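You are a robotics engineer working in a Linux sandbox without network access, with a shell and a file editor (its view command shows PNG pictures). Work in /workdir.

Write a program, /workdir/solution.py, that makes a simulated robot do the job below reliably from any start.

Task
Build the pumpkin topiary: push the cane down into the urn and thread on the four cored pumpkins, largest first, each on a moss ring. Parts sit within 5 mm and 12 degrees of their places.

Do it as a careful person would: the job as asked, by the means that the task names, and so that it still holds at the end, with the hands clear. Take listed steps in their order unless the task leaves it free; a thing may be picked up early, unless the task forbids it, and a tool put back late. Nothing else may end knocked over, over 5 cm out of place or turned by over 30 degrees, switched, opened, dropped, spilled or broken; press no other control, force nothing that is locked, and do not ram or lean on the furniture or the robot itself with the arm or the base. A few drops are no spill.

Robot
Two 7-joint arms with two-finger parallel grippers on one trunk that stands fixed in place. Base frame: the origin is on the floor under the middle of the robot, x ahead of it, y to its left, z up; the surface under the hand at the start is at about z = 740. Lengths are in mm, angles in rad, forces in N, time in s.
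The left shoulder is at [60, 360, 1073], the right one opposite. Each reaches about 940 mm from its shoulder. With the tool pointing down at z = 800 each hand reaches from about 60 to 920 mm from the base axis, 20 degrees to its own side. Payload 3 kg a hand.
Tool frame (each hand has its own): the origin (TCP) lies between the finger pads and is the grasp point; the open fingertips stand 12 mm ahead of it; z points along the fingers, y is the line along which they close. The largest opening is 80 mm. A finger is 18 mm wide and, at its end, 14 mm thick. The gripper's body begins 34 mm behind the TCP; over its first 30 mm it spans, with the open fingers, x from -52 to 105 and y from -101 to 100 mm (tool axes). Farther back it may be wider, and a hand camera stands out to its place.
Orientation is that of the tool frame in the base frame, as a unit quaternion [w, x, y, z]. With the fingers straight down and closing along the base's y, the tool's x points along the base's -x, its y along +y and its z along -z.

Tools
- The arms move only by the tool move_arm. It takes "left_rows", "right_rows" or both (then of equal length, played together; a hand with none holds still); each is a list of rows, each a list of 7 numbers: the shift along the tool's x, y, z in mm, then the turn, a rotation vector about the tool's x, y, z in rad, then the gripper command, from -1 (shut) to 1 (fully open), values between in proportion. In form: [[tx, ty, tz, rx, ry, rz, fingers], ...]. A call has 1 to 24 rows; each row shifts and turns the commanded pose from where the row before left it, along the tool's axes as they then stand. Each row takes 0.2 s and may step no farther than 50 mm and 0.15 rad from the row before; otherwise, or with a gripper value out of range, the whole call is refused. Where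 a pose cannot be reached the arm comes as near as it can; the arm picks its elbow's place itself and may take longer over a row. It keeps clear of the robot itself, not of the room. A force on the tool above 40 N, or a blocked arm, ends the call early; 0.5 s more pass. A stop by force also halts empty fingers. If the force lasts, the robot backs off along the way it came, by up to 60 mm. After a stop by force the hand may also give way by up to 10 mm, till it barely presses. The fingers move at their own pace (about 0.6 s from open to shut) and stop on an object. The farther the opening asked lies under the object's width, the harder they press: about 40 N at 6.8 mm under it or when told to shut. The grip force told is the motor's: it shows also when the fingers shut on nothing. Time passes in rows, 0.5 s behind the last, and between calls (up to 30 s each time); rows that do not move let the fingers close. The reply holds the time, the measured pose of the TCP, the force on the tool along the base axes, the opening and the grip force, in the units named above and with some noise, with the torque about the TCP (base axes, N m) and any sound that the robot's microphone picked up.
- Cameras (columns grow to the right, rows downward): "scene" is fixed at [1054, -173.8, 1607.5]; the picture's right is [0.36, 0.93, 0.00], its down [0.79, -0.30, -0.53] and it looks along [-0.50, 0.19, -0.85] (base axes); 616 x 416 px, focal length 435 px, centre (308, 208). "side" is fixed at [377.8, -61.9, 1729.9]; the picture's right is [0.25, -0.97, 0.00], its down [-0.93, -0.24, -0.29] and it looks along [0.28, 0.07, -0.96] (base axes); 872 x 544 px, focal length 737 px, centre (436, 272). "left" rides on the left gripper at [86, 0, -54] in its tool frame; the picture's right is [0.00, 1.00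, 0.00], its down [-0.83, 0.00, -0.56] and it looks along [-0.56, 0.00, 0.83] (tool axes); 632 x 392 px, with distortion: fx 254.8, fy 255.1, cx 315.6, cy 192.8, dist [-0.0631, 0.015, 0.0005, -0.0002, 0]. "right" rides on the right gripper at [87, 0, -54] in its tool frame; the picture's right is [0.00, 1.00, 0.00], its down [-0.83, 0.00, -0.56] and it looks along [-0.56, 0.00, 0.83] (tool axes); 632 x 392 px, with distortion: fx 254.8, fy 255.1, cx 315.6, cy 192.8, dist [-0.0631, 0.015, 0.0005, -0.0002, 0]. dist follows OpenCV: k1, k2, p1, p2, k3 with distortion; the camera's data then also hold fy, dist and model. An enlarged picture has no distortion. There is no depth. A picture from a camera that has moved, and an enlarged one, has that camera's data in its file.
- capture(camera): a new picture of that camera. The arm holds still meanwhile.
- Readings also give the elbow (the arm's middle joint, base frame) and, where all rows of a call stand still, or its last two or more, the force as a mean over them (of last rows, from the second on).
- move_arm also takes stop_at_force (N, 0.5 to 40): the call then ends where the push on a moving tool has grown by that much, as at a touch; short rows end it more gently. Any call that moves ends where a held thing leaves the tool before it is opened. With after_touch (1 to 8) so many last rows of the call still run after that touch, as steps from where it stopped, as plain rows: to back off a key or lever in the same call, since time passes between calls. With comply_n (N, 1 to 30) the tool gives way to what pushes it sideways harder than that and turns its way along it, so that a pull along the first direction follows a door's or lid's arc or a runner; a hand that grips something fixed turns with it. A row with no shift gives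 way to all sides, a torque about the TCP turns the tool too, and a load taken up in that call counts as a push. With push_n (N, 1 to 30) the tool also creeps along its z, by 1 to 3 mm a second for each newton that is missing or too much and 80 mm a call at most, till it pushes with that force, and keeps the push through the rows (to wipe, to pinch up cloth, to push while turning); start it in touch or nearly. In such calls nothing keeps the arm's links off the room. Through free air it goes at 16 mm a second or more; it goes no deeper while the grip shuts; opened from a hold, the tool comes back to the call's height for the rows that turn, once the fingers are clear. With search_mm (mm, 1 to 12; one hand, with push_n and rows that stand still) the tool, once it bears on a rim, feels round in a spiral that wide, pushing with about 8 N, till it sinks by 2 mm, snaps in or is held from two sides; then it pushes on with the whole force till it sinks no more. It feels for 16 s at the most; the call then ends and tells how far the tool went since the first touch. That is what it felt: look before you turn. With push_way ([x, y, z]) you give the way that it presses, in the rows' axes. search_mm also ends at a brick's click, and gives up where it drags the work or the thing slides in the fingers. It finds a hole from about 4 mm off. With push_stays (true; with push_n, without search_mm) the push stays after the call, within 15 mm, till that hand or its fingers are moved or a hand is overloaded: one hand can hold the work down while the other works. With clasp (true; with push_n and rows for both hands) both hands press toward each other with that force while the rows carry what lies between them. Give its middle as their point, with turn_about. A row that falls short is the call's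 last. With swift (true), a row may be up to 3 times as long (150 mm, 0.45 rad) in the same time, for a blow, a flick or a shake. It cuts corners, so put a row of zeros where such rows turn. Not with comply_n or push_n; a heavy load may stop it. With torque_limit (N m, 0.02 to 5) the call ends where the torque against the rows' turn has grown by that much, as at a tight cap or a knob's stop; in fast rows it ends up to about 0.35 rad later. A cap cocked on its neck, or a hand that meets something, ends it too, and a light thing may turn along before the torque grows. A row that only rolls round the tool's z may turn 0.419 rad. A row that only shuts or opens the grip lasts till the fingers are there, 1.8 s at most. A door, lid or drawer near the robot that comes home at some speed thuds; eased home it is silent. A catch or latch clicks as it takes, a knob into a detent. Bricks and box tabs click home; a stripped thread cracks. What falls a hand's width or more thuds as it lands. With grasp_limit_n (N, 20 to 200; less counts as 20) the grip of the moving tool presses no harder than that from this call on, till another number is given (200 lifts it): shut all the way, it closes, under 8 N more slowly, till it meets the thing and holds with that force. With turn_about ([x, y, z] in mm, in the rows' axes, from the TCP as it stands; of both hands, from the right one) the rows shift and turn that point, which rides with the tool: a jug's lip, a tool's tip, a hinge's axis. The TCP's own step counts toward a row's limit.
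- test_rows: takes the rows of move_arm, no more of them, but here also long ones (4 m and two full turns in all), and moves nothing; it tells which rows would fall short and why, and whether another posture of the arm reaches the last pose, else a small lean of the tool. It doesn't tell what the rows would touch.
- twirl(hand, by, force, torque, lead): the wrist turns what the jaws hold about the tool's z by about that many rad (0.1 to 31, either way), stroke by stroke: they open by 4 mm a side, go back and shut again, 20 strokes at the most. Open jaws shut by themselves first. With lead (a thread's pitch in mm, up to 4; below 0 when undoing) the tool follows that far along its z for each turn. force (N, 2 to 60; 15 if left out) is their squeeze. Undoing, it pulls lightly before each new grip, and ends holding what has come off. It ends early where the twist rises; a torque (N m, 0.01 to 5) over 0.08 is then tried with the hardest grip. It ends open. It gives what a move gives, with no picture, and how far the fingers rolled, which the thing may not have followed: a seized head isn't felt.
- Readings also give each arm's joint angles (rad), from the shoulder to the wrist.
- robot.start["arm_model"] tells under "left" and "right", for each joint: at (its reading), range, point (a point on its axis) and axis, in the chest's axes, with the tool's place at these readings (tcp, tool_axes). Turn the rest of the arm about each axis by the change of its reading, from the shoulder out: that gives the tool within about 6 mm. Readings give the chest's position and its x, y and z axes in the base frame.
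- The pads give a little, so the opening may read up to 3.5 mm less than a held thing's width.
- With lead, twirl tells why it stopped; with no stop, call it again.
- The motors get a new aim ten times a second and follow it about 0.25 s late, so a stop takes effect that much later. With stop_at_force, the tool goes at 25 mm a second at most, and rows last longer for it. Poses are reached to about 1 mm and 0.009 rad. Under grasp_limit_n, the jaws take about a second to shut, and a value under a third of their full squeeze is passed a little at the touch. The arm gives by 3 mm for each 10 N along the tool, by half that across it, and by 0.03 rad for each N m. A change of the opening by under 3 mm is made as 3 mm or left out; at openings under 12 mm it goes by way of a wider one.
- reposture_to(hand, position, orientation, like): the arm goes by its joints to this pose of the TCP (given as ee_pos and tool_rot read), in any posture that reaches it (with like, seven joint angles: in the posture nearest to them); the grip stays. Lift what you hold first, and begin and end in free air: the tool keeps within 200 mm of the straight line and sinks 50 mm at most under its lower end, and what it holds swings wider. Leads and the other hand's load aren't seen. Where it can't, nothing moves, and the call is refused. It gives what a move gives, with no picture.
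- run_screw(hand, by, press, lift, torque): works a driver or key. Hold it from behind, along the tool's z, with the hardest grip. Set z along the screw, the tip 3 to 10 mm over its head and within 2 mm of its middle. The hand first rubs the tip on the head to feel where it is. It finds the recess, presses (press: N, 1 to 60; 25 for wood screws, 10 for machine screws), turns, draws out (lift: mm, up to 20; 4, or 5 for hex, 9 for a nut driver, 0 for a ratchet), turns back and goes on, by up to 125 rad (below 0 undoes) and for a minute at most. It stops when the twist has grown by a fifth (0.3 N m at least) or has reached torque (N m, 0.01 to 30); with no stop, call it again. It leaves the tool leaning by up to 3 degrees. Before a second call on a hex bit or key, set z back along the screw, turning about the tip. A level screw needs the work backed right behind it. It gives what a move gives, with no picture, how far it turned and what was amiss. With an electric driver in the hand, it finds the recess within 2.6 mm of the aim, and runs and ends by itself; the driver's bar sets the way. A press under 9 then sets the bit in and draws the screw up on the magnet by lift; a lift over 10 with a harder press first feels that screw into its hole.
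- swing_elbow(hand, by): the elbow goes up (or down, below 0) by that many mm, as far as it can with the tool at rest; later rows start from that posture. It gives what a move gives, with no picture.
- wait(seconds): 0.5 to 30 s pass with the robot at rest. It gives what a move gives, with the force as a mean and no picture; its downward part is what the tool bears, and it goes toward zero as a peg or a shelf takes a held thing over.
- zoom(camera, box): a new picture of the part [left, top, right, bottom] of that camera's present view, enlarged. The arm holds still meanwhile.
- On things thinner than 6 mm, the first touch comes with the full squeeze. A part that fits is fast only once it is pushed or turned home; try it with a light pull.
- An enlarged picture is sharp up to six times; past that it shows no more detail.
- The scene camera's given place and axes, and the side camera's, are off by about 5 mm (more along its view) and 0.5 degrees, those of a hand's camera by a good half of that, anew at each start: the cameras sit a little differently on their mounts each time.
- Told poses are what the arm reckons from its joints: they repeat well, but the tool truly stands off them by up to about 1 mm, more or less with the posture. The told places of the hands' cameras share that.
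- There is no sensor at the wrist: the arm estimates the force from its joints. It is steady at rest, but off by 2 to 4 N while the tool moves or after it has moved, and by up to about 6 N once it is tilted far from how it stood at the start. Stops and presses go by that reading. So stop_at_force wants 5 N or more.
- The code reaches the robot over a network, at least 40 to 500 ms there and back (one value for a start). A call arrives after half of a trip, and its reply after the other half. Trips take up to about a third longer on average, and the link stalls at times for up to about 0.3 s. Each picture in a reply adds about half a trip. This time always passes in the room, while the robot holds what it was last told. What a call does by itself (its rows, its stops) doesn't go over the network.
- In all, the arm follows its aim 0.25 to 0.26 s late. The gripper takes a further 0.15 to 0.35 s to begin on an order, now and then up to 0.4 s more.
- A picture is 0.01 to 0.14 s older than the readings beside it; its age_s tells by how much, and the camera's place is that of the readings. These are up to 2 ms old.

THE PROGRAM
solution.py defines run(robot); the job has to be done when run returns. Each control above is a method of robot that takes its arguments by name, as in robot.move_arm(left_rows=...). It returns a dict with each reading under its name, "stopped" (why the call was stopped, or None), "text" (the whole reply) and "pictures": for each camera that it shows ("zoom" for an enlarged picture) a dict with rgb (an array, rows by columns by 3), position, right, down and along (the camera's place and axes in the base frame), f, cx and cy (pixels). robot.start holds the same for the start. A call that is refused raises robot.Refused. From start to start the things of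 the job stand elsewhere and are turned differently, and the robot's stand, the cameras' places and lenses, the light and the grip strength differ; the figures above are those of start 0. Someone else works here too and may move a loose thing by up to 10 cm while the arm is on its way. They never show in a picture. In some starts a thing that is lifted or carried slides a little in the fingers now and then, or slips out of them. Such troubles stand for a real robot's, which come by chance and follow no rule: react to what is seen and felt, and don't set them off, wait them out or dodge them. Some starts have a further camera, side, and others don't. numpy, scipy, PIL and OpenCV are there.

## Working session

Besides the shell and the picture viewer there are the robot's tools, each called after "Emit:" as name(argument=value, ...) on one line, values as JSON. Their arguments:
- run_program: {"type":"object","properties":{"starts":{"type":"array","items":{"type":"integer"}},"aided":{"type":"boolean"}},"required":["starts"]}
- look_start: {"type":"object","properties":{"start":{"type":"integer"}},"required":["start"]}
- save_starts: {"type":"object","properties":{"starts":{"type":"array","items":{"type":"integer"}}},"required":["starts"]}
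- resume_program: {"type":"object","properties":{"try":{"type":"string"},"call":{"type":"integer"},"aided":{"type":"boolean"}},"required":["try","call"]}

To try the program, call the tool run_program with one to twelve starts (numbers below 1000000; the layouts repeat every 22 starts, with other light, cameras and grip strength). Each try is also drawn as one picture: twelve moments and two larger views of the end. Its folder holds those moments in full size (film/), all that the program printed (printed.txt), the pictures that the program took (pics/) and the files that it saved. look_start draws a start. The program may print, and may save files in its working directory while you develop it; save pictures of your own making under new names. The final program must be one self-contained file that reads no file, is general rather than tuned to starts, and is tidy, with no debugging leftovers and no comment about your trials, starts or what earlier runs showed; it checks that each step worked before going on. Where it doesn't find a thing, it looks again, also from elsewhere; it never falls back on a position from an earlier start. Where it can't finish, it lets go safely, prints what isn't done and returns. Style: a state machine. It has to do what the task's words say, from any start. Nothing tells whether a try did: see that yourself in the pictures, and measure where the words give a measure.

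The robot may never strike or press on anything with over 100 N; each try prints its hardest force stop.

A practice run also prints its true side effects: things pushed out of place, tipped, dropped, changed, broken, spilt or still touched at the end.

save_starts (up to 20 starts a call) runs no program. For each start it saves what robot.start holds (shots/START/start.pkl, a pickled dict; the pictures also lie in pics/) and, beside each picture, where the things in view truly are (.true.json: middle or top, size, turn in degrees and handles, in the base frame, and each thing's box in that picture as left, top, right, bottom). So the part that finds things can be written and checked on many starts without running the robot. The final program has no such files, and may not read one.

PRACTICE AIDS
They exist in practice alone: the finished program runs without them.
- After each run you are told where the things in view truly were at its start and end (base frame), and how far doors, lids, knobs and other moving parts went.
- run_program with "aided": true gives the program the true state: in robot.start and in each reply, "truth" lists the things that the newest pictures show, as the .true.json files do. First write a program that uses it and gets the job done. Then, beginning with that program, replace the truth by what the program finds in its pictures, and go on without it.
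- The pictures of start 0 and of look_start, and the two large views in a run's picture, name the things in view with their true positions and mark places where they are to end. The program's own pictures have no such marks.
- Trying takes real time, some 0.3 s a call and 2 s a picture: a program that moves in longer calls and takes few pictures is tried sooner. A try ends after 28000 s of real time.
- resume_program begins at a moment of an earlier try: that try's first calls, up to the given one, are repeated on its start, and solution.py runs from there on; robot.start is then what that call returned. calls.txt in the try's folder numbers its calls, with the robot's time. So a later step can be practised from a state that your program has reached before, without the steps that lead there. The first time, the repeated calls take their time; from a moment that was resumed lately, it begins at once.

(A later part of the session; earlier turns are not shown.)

Emit:
run_program(starts=[3000,3001,3002,3003,3004,3005,3006,3007,3008,3009,3010,3011])

```text
start 3000: the program ran to its end; ended at 862 s after 460 calls; force stops 0; side effects: none; picture: runs/034_start3000/film.png
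truly, at the start (base frame, mm): iron urn middle [782.0, 68.0, 782.0], turned -86.0 degrees; moss ring middle [670.0, 182.0, 759.0], turned 178.0 degrees; large cored pumpkin middle [743.0, -125.0, 771.0], turned 12.0 degrees; moss ring middle [744.0, -28.0, 759.0], turned 40.0 degrees; medium cored pumpkin middle [561.0, 344.0, 761.0], turned 18.0 degrees; moss ring middle [573.0, 123.0, 756.0], turned 94.0 degrees; small cored pumpkin middle [795.0, 268.0, 767.0], turned 0.0 degrees; moss ring middle [568.0, 53.0, 755.0], turned 12.0 degrees; stemmed cored pumpkin middle [777.0, 188.0, 771.0], turned 110.0 degrees; garden cane middle [615.0, 90.0, 768.0], turned 174.0 degrees
truly, at the end (base frame, mm): iron urn middle [782.0, 68.0, 782.0], turned -86.0 degrees; moss ring middle [781.0, 70.0, 815.0], turned 178.0 degrees; large cored pumpkin middle [782.0, 68.0, 842.0], turned -2.0 degrees; moss ring middle [781.0, 69.0, 869.0], turned 66.0 degrees; medium cored pumpkin middle [781.0, 69.0, 894.0], turned 0.0 degrees; moss ring middle [783.0, 70.0, 919.0], turned -154.0 degrees; small cored pumpkin middle [782.0, 70.0, 942.0], turned -55.0 degrees; moss ring middle [782.0, 71.0, 965.0], turned 23.0 degrees; stemmed cored pumpkin middle [783.0, 69.0, 991.0], turned 62.0 degrees; garden cane middle [782.0, 69.0, 879.0], turned -79.0 degrees
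approach_part: the left arm finds no free way
The topiary is built.

start 3001: the program ran to its end; ended at 858 s after 479 calls; force stops 0; side effects: none; picture: runs/034_start3001/film.png
truly, at the start (base frame, mm): iron urn middle [710.0, 88.0, 782.0], turned 176.0 degrees; moss ring middle [725.0, 330.0, 759.0], turned 51.0 degrees; large cored pumpkin middle [806.0, -124.0, 771.0], turned 26.0 degrees; moss ring middle [637.0, 349.0, 759.0], turned -134.0 degrees; medium cored pumpkin middle [565.0, 249.0, 763.0], turned -78.0 degrees; moss ring middle [804.0, 156.0, 759.0], turned -8.0 degrees; small cored pumpkin middle [817.0, 53.0, 767.0], turned -14.0 degrees; moss ring middle [623.0, -119.0, 759.0], turned -27.0 degrees; stemmed cored pumpkin middle [711.0, -78.0, 771.0], turned -59.0 degrees; garden cane middle [615.0, 90.0, 768.0], turned 87.0 degrees; folded blue t-shirt middle [763.0, -313.0, 771.0], turned -89.0 degrees; folded blue t-shirt middle [761.0, -310.0, 750.0], turned -91.0 degrees; topiary board middle [715.0, 90.0, 754.0], turned -90.0 degrees
truly, at the end (base frame, mm): iron urn middle [710.0, 88.0, 782.0], turned 176.0 degrees; moss ring middle [708.0, 89.0, 869.0], turned 51.0 degrees; large cored pumpkin middle [710.0, 89.0, 842.0], turned 23.0 degrees; moss ring middle [709.0, 89.0, 919.0], turned -134.0 degrees; medium cored pumpkin middle [709.0, 89.0, 894.0], turned -69.0 degrees; moss ring middle [711.0, 90.0, 965.0], turned -24.0 degrees; small cored pumpkin middle [711.0, 89.0, 942.0], turned -107.0 degrees; moss ring middle [710.0, 88.0, 815.0], turned -5.0 degrees; stemmed cored pumpkin middle [710.0, 90.0, 991.0], turned -47.0 degrees; garden cane middle [710.0, 89.0, 879.0], turned -55.0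 degrees
aim_part: the left hand lost what it held
The topiary is built.

start 3002: the program ran to its end; ended at 735 s after 446 calls; force stops 0; side effects: none; picture: runs/034_start3002/film.png
truly, at the start (base frame, mm): iron urn middle [739.0, 90.0, 782.0], turned -91.0 degrees; moss ring middle [743.0, 194.0, 759.0], turned -115.0 degrees; large cored pumpkin middle [732.0, -105.0, 771.0], turned -177.0 degrees; moss ring middle [749.0, 294.0, 759.0], turned 109.0 degrees; medium cored pumpkin middle [851.0, 257.0, 763.0], turned -129.0 degrees; moss ring middle [582.0, -79.0, 759.0], turned -1.0 degrees; small cored pumpkin middle [576.0, 283.0, 767.0], turned 117.0 degrees; moss ring middle [724.0, -4.0, 759.0], turned 153.0 degrees; stemmed cored pumpkin middle [818.0, -108.0, 771.0], turned 86.0 degrees; garden cane middle [599.0, 94.0, 768.0], turned 176.0 degrees; folded blue t-shirt middle [763.0, -313.0, 771.0], turned -89.0 degrees; folded blue t-shirt middle [761.0, -310.0, 750.0], turned -91.0 degrees; topiary board middle [699.0, 91.0, 754.0], turned -91.0 degrees
truly, at the end (base frame, mm): iron urn middle [739.0, 90.0, 782.0], turned -91.0 degrees; moss ring middle [738.0, 90.0, 869.0], turned -166.0 degrees; large cored pumpkin middle [739.0, 92.0, 842.0], turned 178.0 degrees; moss ring middle [738.0, 91.0, 919.0], turned 91.0 degrees; medium cored pumpkin middle [739.0, 91.0, 894.0], turned -173.0 degrees; moss ring middle [737.0, 91.0, 965.0], turned 6.0 degrees; small cored pumpkin middle [738.0, 90.0, 942.0], turned 108.0 degrees; moss ring middle [739.0, 92.0, 815.0], turned 120.0 degrees; stemmed cored pumpkin middle [738.0, 92.0, 991.0], turned 84.0 degrees; garden cane middle [739.0, 91.0, 879.0], turned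 -55.0 degrees
pick: the left hand lost what it held
approach_part: the moss ring is no longer where it was
The topiary is built.

start 3003: the program ran to its end; ended at 702 s after 419 calls; force stops 0; side effects: none; picture: runs/034_start3003/film.png
truly, at the start (base frame, mm): iron urn middle [729.0, 96.0, 782.0], turned -49.0 degrees; moss ring middle [672.0, 223.0, 759.0], turned -165.0 degrees; large cored pumpkin middle [690.0, -140.0, 771.0], turned 139.0 degrees; moss ring middle [590.0, 273.0, 759.0], turned -105.0 degrees; medium cored pumpkin middle [822.0, 242.0, 769.0], turned -85.0 degrees; moss ring middle [572.0, 38.0, 756.0], turned 90.0 degrees; small cored pumpkin middle [749.0, 336.0, 767.0], turned -18.0 degrees; moss ring middle [861.0, -117.0, 755.0], turned 124.0 degrees; stemmed cored pumpkin middle [725.0, -28.0, 771.0], turned -133.0 degrees; garden cane middle [615.0, 90.0, 768.0], turned -176.0 degrees; folded blue t-shirt middle [763.0, -313.0, 771.0], turned -89.0 degrees; folded blue t-shirt middle [761.0, -310.0, 750.0], turned -91.0 degrees; topiary board middle [715.0, 90.0, 754.0], turned -90.0 degrees
truly, at the end (base frame, mm): iron urn middle [729.0, 96.0, 782.0], turned -49.0 degrees; moss ring middle [729.0, 96.0, 815.0], turned 176.0 degrees; large cored pumpkin middle [729.0, 95.0, 842.0], turned 154.0 degrees; moss ring middle [729.0, 96.0, 869.0], turned -113.0 degrees; medium cored pumpkin middle [728.0, 95.0, 894.0], turned -47.0 degrees; moss ring middle [728.0, 96.0, 965.0], turned 64.0 degrees; small cored pumpkin middle [728.0, 95.0, 942.0], turned -32.0 degrees; moss ring middle [727.0, 95.0, 919.0], turned 160.0 degrees; stemmed cored pumpkin middle [727.0, 96.0, 991.0], turned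 -155.0 degrees; garden cane middle [728.0, 96.0, 879.0], turned -55.0 degrees
The topiary is built.

start 3004: the program ran to its end; ended at 853 s after 393 calls; force stops 0; side effects: none; picture: runs/034_start3004/film.png
truly, at the start (base frame, mm): iron urn middle [754.0, -19.0, 782.0], turned -91.0 degrees; moss ring middle [682.0, 82.0, 759.0], turned -99.0 degrees; large cored pumpkin middle [723.0, -227.0, 771.0], turned 74.0 degrees; moss ring middle [831.0, 192.0, 759.0], turned 101.0 degrees; medium cored pumpkin middle [823.0, 93.0, 769.0], turned -151.0 degrees; moss ring middle [595.0, 174.0, 759.0], turned -51.0 degrees; small cored pumpkin middle [755.0, 236.0, 767.0], turned -155.0 degrees; moss ring middle [611.0, -232.0, 759.0], turned -141.0 degrees; stemmed cored pumpkin middle [823.0, -115.0, 771.0], turned -169.0 degrees; garden cane middle [614.0, -18.0, 768.0], turned 179.0 degrees; topiary board middle [714.0, -19.0, 754.0], turned -91.0 degrees; folded blue t-shirt middle [763.0, -413.0, 771.0], turned -89.0 degrees; folded blue t-shirt middle [761.0, -410.0, 750.0], turned -91.0 degrees
truly, at the end (base frame, mm): iron urn middle [754.0, -19.0, 782.0], turned -91.0 degrees; moss ring middle [754.0, -19.0, 815.0], turned -84.0 degrees; large cored pumpkin middle [755.0, -18.0, 842.0], turned 82.0 degrees; moss ring middle [754.0, -19.0, 919.0], turned 139.0 degrees; medium cored pumpkin middle [754.0, -18.0, 894.0], turned 159.0 degrees; moss ring middle [754.0, -17.0, 869.0], turned -55.0 degrees; small cored pumpkin middle [754.0, -19.0, 942.0], turned -154.0 degrees; moss ring middle [754.0, -18.0, 965.0], turned -133.0 degrees; stemmed cored pumpkin middle [755.0, -19.0, 991.0], turned -135.0 degrees;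 garden cane middle [755.0, -18.0, 879.0], turned 62.0 degrees
The topiary is built.

start 3005: the program ran to its end; ended at 735 s after 456 calls; force stops 0; side effects: none; picture: runs/034_start3005/film.png
truly, at the start (base frame, mm): iron urn middle [792.0, -134.0, 782.0], turned -160.0 degrees; moss ring middle [590.0, 208.0, 756.0], turned 93.0 degrees; large cored pumpkin middle [769.0, -286.0, 771.0], turned -157.0 degrees; moss ring middle [681.0, -158.0, 759.0], turned 118.0 degrees; medium cored pumpkin middle [836.0, 174.0, 769.0], turned -150.0 degrees; moss ring middle [611.0, -262.0, 759.0], turned -176.0 degrees; small cored pumpkin middle [671.0, -5.0, 767.0], turned 90.0 degrees; moss ring middle [670.0, -265.0, 759.0], turned -90.0 degrees; stemmed cored pumpkin middle [782.0, 35.0, 771.0], turned 10.0 degrees; garden cane middle [615.0, -60.0, 768.0], turned 166.0 degrees
truly, at the end (base frame, mm): iron urn middle [792.0, -134.0, 782.0], turned -160.0 degrees; moss ring middle [792.0, -133.0, 965.0], turned 107.0 degrees; large cored pumpkin middle [792.0, -135.0, 842.0], turned -110.0 degrees; moss ring middle [793.0, -133.0, 815.0], turned 126.0 degrees; medium cored pumpkin middle [791.0, -134.0, 894.0], turned -171.0 degrees; moss ring middle [792.0, -133.0, 919.0], turned -177.0 degrees; small cored pumpkin middle [792.0, -133.0, 942.0], turned 42.0 degrees; moss ring middle [791.0, -135.0, 869.0], turned -48.0 degrees; stemmed cored pumpkin middle [791.0, -133.0, 991.0], turned 1.0 degrees; garden cane middle [791.0, -134.0, 879.0], turned 71.0 degrees
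approach_part: the moss ring is no longer where it was
The topiary is built.

start 3006: the program ran to its end; ended at 874 s after 459 calls; force stops 0; side effects: none; picture: runs/034_start3006/film.png
truly, at the start (base frame, mm): iron urn middle [747.0, 111.0, 782.0], turned -91.0 degrees; moss ring middle [797.0, 359.0, 759.0], turned 102.0 degrees; large cored pumpkin middle [853.0, -90.0, 766.0], turned -94.0 degrees; moss ring middle [652.0, 281.0, 759.0], turned -23.0 degrees; medium cored pumpkin middle [778.0, 209.0, 769.0], turned -81.0 degrees; moss ring middle [601.0, -37.0, 759.0], turned 165.0 degrees; small cored pumpkin middle [579.0, 305.0, 767.0], turned -18.0 degrees; moss ring middle [593.0, -101.0, 759.0], turned 7.0 degrees; stemmed cored pumpkin middle [732.0, 21.0, 771.0], turned -147.0 degrees; garden cane middle [607.0, 113.0, 768.0], turned -180.0 degrees; folded blue t-shirt middle [763.0, -313.0, 771.0], turned -89.0 degrees; folded blue t-shirt middle [761.0, -310.0, 750.0], turned -91.0 degrees; topiary board middle [707.0, 112.0, 754.0], turned -91.0 degrees
truly, at the end (base frame, mm): iron urn middle [747.0, 111.0, 782.0], turned -91.0 degrees; moss ring middle [746.0, 110.0, 919.0], turned 102.0 degrees; large cored pumpkin middle [747.0, 112.0, 842.0], turned -21.0 degrees; moss ring middle [746.0, 112.0, 815.0], turned -60.0 degrees; medium cored pumpkin middle [747.0, 111.0, 894.0], turned -122.0 degrees; moss ring middle [747.0, 110.0, 869.0], turned 127.0 degrees; small cored pumpkin middle [747.0, 112.0, 942.0], turned -26.0 degrees; moss ring middle [747.0, 110.0, 965.0], turned 6.0 degrees; stemmed cored pumpkin middle [747.0, 110.0, 991.0], turned -122.0 degrees; garden cane middle [747.0, 111.0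, 879.0], turned -57.0 degrees
approach_part: the medium pumpkin is no longer where it was
The topiary is built.

start 3007: the program ran to its end; ended at 814 s after 419 calls; force stops 0; side effects: none; picture: runs/034_start3007/film.png
truly, at the start (base frame, mm): iron urn middle [748.0, 107.0, 782.0], turned -86.0 degrees; moss ring middle [585.0, 274.0, 759.0], turned 3.0 degrees; large cored pumpkin middle [871.0, -77.0, 765.0], turned 101.0 degrees; moss ring middle [644.0, 217.0, 759.0], turned -167.0 degrees; medium cored pumpkin middle [774.0, 3.0, 769.0], turned -119.0 degrees; moss ring middle [751.0, 205.0, 759.0], turned -25.0 degrees; small cored pumpkin middle [774.0, 323.0, 767.0], turned -61.0 degrees; moss ring middle [764.0, -126.0, 759.0], turned 30.0 degrees; stemmed cored pumpkin middle [642.0, -114.0, 771.0], turned -161.0 degrees; garden cane middle [608.0, 98.0, 768.0], turned -178.0 degrees; folded blue t-shirt middle [763.0, -313.0, 771.0], turned -89.0 degrees; folded blue t-shirt middle [761.0, -310.0, 750.0], turned -91.0 degrees
truly, at the end (base frame, mm): iron urn middle [748.0, 107.0, 782.0], turned -86.0 degrees; moss ring middle [747.0, 107.0, 919.0], turned -4.0 degrees; large cored pumpkin middle [747.0, 106.0, 842.0], turned 133.0 degrees; moss ring middle [747.0, 106.0, 869.0], turned -163.0 degrees; medium cored pumpkin middle [748.0, 106.0, 894.0], turned -92.0 degrees; moss ring middle [748.0, 108.0, 815.0], turned -57.0 degrees; small cored pumpkin middle [746.0, 107.0, 942.0], turned -58.0 degrees; moss ring middle [746.0, 106.0, 965.0], turned 45.0 degrees; stemmed cored pumpkin middle [746.0, 106.0, 991.0], turned -144.0 degrees; garden cane middle [747.0, 106.0, 879.0], turned -59.0 degrees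; folded blue t-shirt middle [763.0, -313.0, 771.0], turned -89.0 degrees; folded blue t-shirt middle [761.0, -310.0, 750.0], turned -91.0 degrees
The topiary is built.

start 3008: the program ran to its end; ended at 1715 s after 1110 calls; force stops 0; side effects: none; picture: runs/034_start3008/film.png
truly, at the start (base frame, mm): iron urn middle [712.0, -19.0, 782.0], turned 68.0 degrees; moss ring middle [577.0, 290.0, 759.0], turned -14.0 degrees; large cored pumpkin middle [854.0, -126.0, 771.0], turned 158.0 degrees; moss ring middle [663.0, 164.0, 759.0], turned 4.0 degrees; medium cored pumpkin middle [749.0, 253.0, 769.0], turned 132.0 degrees; moss ring middle [820.0, 9.0, 759.0], turned -91.0 degrees; small cored pumpkin middle [812.0, 350.0, 767.0], turned 112.0 degrees; moss ring middle [692.0, -144.0, 759.0], turned 23.0 degrees; stemmed cored pumpkin middle [600.0, -77.0, 771.0], turned 13.0 degrees; garden cane middle [612.0, 87.0, 768.0], turned 97.0 degrees
truly, at the end (base frame, mm): iron urn middle [711.0, -19.0, 782.0], turned 68.0 degrees; moss ring middle [712.0, -19.0, 869.0], turned -26.0 degrees; large cored pumpkin middle [713.0, -19.0, 842.0], turned -138.0 degrees; moss ring middle [712.0, -19.0, 919.0], turned 42.0 degrees; medium cored pumpkin middle [713.0, -19.0, 894.0], turned 131.0 degrees; moss ring middle [711.0, -19.0, 815.0], turned -171.0 degrees; small cored pumpkin middle [712.0, -18.0, 942.0], turned 103.0 degrees; moss ring middle [712.0, -18.0, 965.0], turned 25.0 degrees; stemmed cored pumpkin middle [712.0, -19.0, 991.0], turned 8.0 degrees; garden cane middle [712.0, -19.0, 879.0], turned 103.0 degrees
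pick: the left hand lost what it held
pick: the hand met something on its way in
pick: the hand met something on its way in
approach_part: the moss ring is no longer where it was
pick: the hand met something on its way in
pick: the hand met something on its way in
pick: the hand met something on its way in
The topiary is built.

start 3009: the program ran to its end; ended at 684 s after 426 calls; force stops 0; side effects: none; picture: runs/034_start3009/film.png
truly, at the start (base frame, mm): iron urn middle [735.0, 162.0, 782.0], turned -88.0 degrees; moss ring middle [576.0, 310.0, 759.0], turned -157.0 degrees; large cored pumpkin middle [811.0, -59.0, 771.0], turned 0.0 degrees; moss ring middle [754.0, 46.0, 759.0], turned -72.0 degrees; medium cored pumpkin middle [732.0, 390.0, 769.0], turned 179.0 degrees; moss ring middle [679.0, 35.0, 759.0], turned -88.0 degrees; small cored pumpkin middle [809.0, 399.0, 767.0], turned 162.0 degrees; moss ring middle [650.0, 113.0, 759.0], turned -179.0 degrees; stemmed cored pumpkin middle [613.0, -66.0, 771.0], turned 56.0 degrees; garden cane middle [595.0, 157.0, 768.0], turned -179.0 degrees; topiary board middle [695.0, 161.0, 754.0], turned -88.0 degrees; folded blue t-shirt middle [763.0, -263.0, 771.0], turned -89.0 degrees; folded blue t-shirt middle [761.0, -260.0, 750.0], turned -91.0 degrees
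truly, at the end (base frame, mm): iron urn middle [735.0, 162.0, 782.0], turned -88.0 degrees; moss ring middle [733.0, 161.0, 965.0], turned -145.0 degrees; large cored pumpkin middle [735.0, 162.0, 842.0], turned 17.0 degrees; moss ring middle [735.0, 161.0, 869.0], turned -44.0 degrees; medium cored pumpkin middle [734.0, 163.0, 894.0], turned 166.0 degrees; moss ring middle [734.0, 162.0, 919.0], turned -72.0 degrees; small cored pumpkin middle [734.0, 162.0, 942.0], turned 163.0 degrees; moss ring middle [736.0, 162.0, 815.0], turned 161.0 degrees; stemmed cored pumpkin middle [735.0, 162.0, 991.0], turned 70.0 degrees; garden cane middle [734.0, 162.0, 879.0], turned -57.0 degrees; folded blue t-shirt middle [763.0, -263.0, 771.0], turned -89.0 degrees; folded blue t-shirt middle [761.0, -260.0, 750.0], turned -91.0 degrees
aim_part: the right hand lost what it held
The topiary is built.

start 3010: the program ran to its end; ended at 983 s after 563 calls; force stops 0; side effects: none; picture: runs/034_start3010/film.png
truly, at the start (base frame, mm): iron urn middle [761.0, -152.0, 782.0], turned -179.0 degrees; moss ring middle [765.0, 212.0, 755.0], turned -2.0 degrees; large cored pumpkin middle [717.0, -44.0, 771.0], turned 164.0 degrees; moss ring middle [670.0, -133.0, 759.0], turned -176.0 degrees; medium cored pumpkin middle [782.0, 118.0, 769.0], turned -103.0 degrees; moss ring middle [861.0, -259.0, 755.0], turned 91.0 degrees; small cored pumpkin middle [669.0, 260.0, 756.0], turned -43.0 degrees; moss ring middle [575.0, -228.0, 757.0], turned -103.0 degrees; stemmed cored pumpkin middle [702.0, 35.0, 771.0], turned -171.0 degrees; garden cane middle [615.0, -60.0, 768.0], turned 155.0 degrees; folded blue t-shirt middle [763.0, -463.0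, 771.0], turned -89.0 degrees; folded blue t-shirt middle [761.0, -460.0, 750.0], turned -91.0 degrees; topiary board middle [715.0, -60.0, 754.0], turned -90.0 degrees; index card middle [836.0, 590.0, 881.0], turned -90.0 degrees
truly, at the end (base frame, mm): iron urn middle [761.0, -152.0, 782.0], turned -179.0 degrees; moss ring middle [760.0, -154.0, 815.0], turned 49.0 degrees; large cored pumpkin middle [761.0, -153.0, 842.0], turned -169.0 degrees; moss ring middle [760.0, -153.0, 869.0], turned -171.0 degrees; medium cored pumpkin middle [760.0, -153.0, 894.0], turned -118.0 degrees; moss ring middle [759.0, -151.0, 965.0], turned 111.0 degrees; small cored pumpkin middle [760.0, -152.0, 942.0], turned 133.0 degrees; moss ring middle [760.0, -152.0, 919.0], turned -52.0 degrees; stemmed cored pumpkin middle [759.0, -153.0, 991.0], turned 180.0 degrees; garden cane middle [760.0, -153.0, 879.0], turned 67.0 degrees
pick: the hand met something on its way in
pick: the left hand lost what it held
The topiary is built.

start 3011: the program ran to its end; ended at 752 s after 425 calls; force stops 0; side effects: none; picture: runs/034_start3011/film.png
truly, at the start (base frame, mm): iron urn middle [735.0, -50.0, 782.0], turned -92.0 degrees; moss ring middle [798.0, 199.0, 759.0], turned -14.0 degrees; large cored pumpkin middle [747.0, -250.0, 771.0], turned -92.0 degrees; moss ring middle [571.0, 127.0, 759.0], turned 122.0 degrees; medium cored pumpkin middle [661.0, -168.0, 769.0], turned 164.0 degrees; moss ring middle [579.0, -198.0, 759.0], turned 90.0 degrees; small cored pumpkin middle [726.0, 184.0, 767.0], turned 133.0 degrees; moss ring middle [615.0, -275.0, 759.0], turned -109.0 degrees; stemmed cored pumpkin middle [644.0, -80.0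, 771.0], turned -24.0 degrees; garden cane middle [596.0, -44.0, 768.0], turned 174.0 degrees; topiary board middle [695.0, -48.0, 754.0], turned -92.0 degrees; folded blue t-shirt middle [763.0, -463.0, 771.0], turned -89.0 degrees; folded blue t-shirt middle [761.0, -460.0, 750.0], turned -91.0 degrees
truly, at the end (base frame, mm): iron urn middle [735.0, -50.0, 782.0], turned -92.0 degrees; moss ring middle [734.0, -52.0, 965.0], turned -13.0 degrees; large cored pumpkin middle [734.0, -50.0, 842.0], turned -98.0 degrees; moss ring middle [735.0, -52.0, 869.0], turned 122.0 degrees; medium cored pumpkin middle [736.0, -51.0, 894.0], turned -179.0 degrees; moss ring middle [735.0, -50.0, 815.0], turned 80.0 degrees; small cored pumpkin middle [734.0, -51.0, 942.0], turned 122.0 degrees; moss ring middle [735.0, -50.0, 919.0], turned -98.0 degrees; stemmed cored pumpkin middle [734.0, -51.0, 991.0], turned -30.0 degrees; garden cane middle [735.0, -50.0, 879.0], turned 59.0 degrees
approach_part: the small pumpkin is no longer where it was
The topiary is built.
```

```bash
cd /workdir && cmp solution.py tools/final_v2a.py && echo same && wc -l solution.py && python3 -m py_compile solution.py && grep -nE "open\(|pickle|truth|\.json|imwrite|imread" solution.py; ls runs | tail -14; cat runs/034_start3008/printed.txt; echo ----; cat runs/034_start3010/printed.txt
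```

```text
same
2188 solution.py
033_start2023
033_start2027
034_start3000
034_start3001
034_start3002
034_start3003
034_start3004
034_start3005
034_start3006
034_start3007
034_start3008
034_start3009
034_start3010
034_start3011
pick: the left hand lost what it held
pick: the hand met something on its way in
pick: the hand met something on its way in
approach_part: the moss ring is no longer where it was
pick: the hand met something on its way in
pick: the hand met something on its way in
pick: the hand met something on its way in
The topiary is built.
----
pick: the hand met something on its way in
pick: the left hand lost what it held
The topiary is built.
```

```bash
cd /workdir && grep -n "met something" -B45 -A25 solution.py | head -170; ls runs/034_start3008; head -5 runs/034_start3008/calls.txt; grep -n -i "stop" runs/034_start3008/calls.txt | head -60
```

```text
1832-            if self.grasp:
1833-                self.purpose = self.aim_part
1834-                return self.approach_part
1835-        self.part = next((part for part in candidates if planner.moving_grasp(part)), candidates[0])
1836-        return self.plan_move
1837-
1838-    def examine(self):
1839-        """Measures a sighted part from near by, or strikes it from the list."""
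1840-        scene, found = self.scene, self.crew.measure_part(self.part)
1841-        scene.parts.remove(self.part)
1842-        if found and not (scene.standing and norm((found.centre - scene.hole)[:2]) < 22):
1843-            scene.parts = [part for part in scene.parts if norm(part.centre - found.centre) > 22] + [found]
1844-        return self.choose
1845-
1846-    # Picking up and putting down
1847-
1848-    def plan_move(self):
1849-        """Plans to lay the part level at a free spot, or else to drag it; first a neighbour, if that hems it in."""
1850-        planner, part = self.planner, self.part
1851-        neighbours = sorted(self.scene.parts, key=lambda other: norm(other.centre - part.centre))[1:3]
1852-        for plan, count in itertools.product((planner.moving_grasp, planner.dragging), range(len(neighbours) + 1)):
1853-            self.grasp = plan(part, neighbours[:count])
1854-            if self.grasp and count:
1855-                planner.reserved.append(part.centre)
1856-                self.part = neighbours[count - 1]
1857-                self.grasp = planner.moving_grasp(self.part)
1858-            if isinstance(self.grasp, Drag):
1859-                return self.retry(self.drag)
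1860-            if self.grasp:
1861-                self.purpose = self.turn_over if self.grasp.load.inverted else self.set_down
1862-                return self.retry(self.approach_part) if count else self.approach_part
1863-        part.measured = False
1864-        raise Trouble(f'there is no room to grasp the {part.kind.name}')
1865-
1866-    def drag(self):
1867-        """Hooks the part with the shut fingertips and draws it along; where it ends up is then looked for."""
1868-        drag, arm = self.grasp, self.grasp.arm
1869-        self.part.measured = False
1870-        self.planner.dead_ends.append(drag.pose)
1871-        self.crew.make_way(arm)
1872-        arm.fingers(0)
1873-        self.crew.go(arm, drag.approach)
1874-        self.crew.unwind(arm, 0.1)
1875-        if arm.feel(drag.pose.moved(25 * UP)):
1876-            arm.glide([drag.approach])
1877:            raise Trouble('the hand met something on its way in')
1878-        arm.feel(drag.pose.moved(-4 * UP), force=7.0, step=2.5)
1879-        hooked = arm.pose.moved(-2 * UP)
1880-        arm.follow([hooked] + hooked.towards(hooked.moved(drag.shift), 6.0))
1881-        arm.glide([arm.pose.moved(20 * UP), drag.approach])
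1882-        self.part.centre = self.part.centre + 0.8 * drag.shift
1883-        return self.take_stock
1884-
1885-    def approach(self):
1886-        arm = self.grasp.arm
1887-        self.crew.make_way(arm)
1888-        arm.fingers(self.grasp.opening)
1889-        self.crew.go(arm, self.grasp.approach)
1890-
1891-    def approach_part(self):
1892-        """Brings the open hand before the part and checks that the part is still there."""
1893-        part, grasp = self.part, self.grasp
1894-        self.approach()
1895-        middle = confirm_part(grasp.arm.close_up(part.centre, 50), part)
1896-        if middle is None:
1897-            part.measured = False
1898-            self.planner.dead_ends.append(grasp.pose)
1899-            raise Trouble(f'the {part.kind.name} is no longer where it was')
1900-        shift = at_height(middle - part.centre, 0)
1901-        part.centre, grasp.pose = part.centre + shift, grasp.pose.moved(shift)
1902-        return self.pick
1903-
1904-    def grip(self):
1905-        """Moves in from the approach and shuts the fingers; returns the load."""
1906-        grasp, arm = self.grasp, self.grasp.arm
1907-        arm.settle(grasp.pose.back(36))
1908-        touched = arm.feel(grasp.pose)
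1909-        if not touched:
1910-            arm.settle(grasp.pose)
1911-            arm.fingers(0)
1912-        if touched or not -4.5 < arm.width - grasp.width < 3.5:
1913-            self.planner.dead_ends.append(grasp.pose)
1914-            arm.fingers(grasp.opening)
1915-            arm.glide([grasp.approach])
1916:            raise Trouble('the hand met something on its way in' if touched else 'the fingers got no proper hold')
1917-        centre = arm.pose.local(grasp.pose.at(grasp.load.centre))
1918-        return Load(grasp.load.kind, centre * [1, 0, 1], grasp.load.axis @ grasp.pose.R.T @ arm.pose.R)
1919-
1920-    def pick(self):
1921-        """Grips the part or the cane and lifts it."""
1922-        arm = self.grasp.arm
1923-        if self.part:
1924-            self.part.measured = False
1925-        arm.load = self.grip()
1926-        if self.part:
1927-            self.scene.parts.remove(self.part)
1928-        else:
1929-            self.scene.lying = None
1930-        if self.purpose == self.aim_part:
1931-            arm.look_at_part()
1932-        arm.glide(self.planner.lifting(arm, self.grasp.approach))
1933-        return self.purpose
1934-
1935-    def lay_down(self, arm):
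1936-        """Lays what the arm holds on a free spot of the board, or the cane where it was."""
1937-        kind = arm.load.kind
1938-        goal = self.planner.setting_down(arm, arm.load, arm.pose.p) if kind else self.grasp.pose
1939-        if goal is None:
1940-            raise Trouble(f'there is no free spot for the {kind.name}')
1941-        self.crew.make_way(arm)
calls.txt
film
film.png
pics
printed.txt
solution.py
1 1.2 s move_arm
2 2.8 s move_arm
3 2.9 s capture
4 4.7 s move_arm
5 7.5 s move_arm
```

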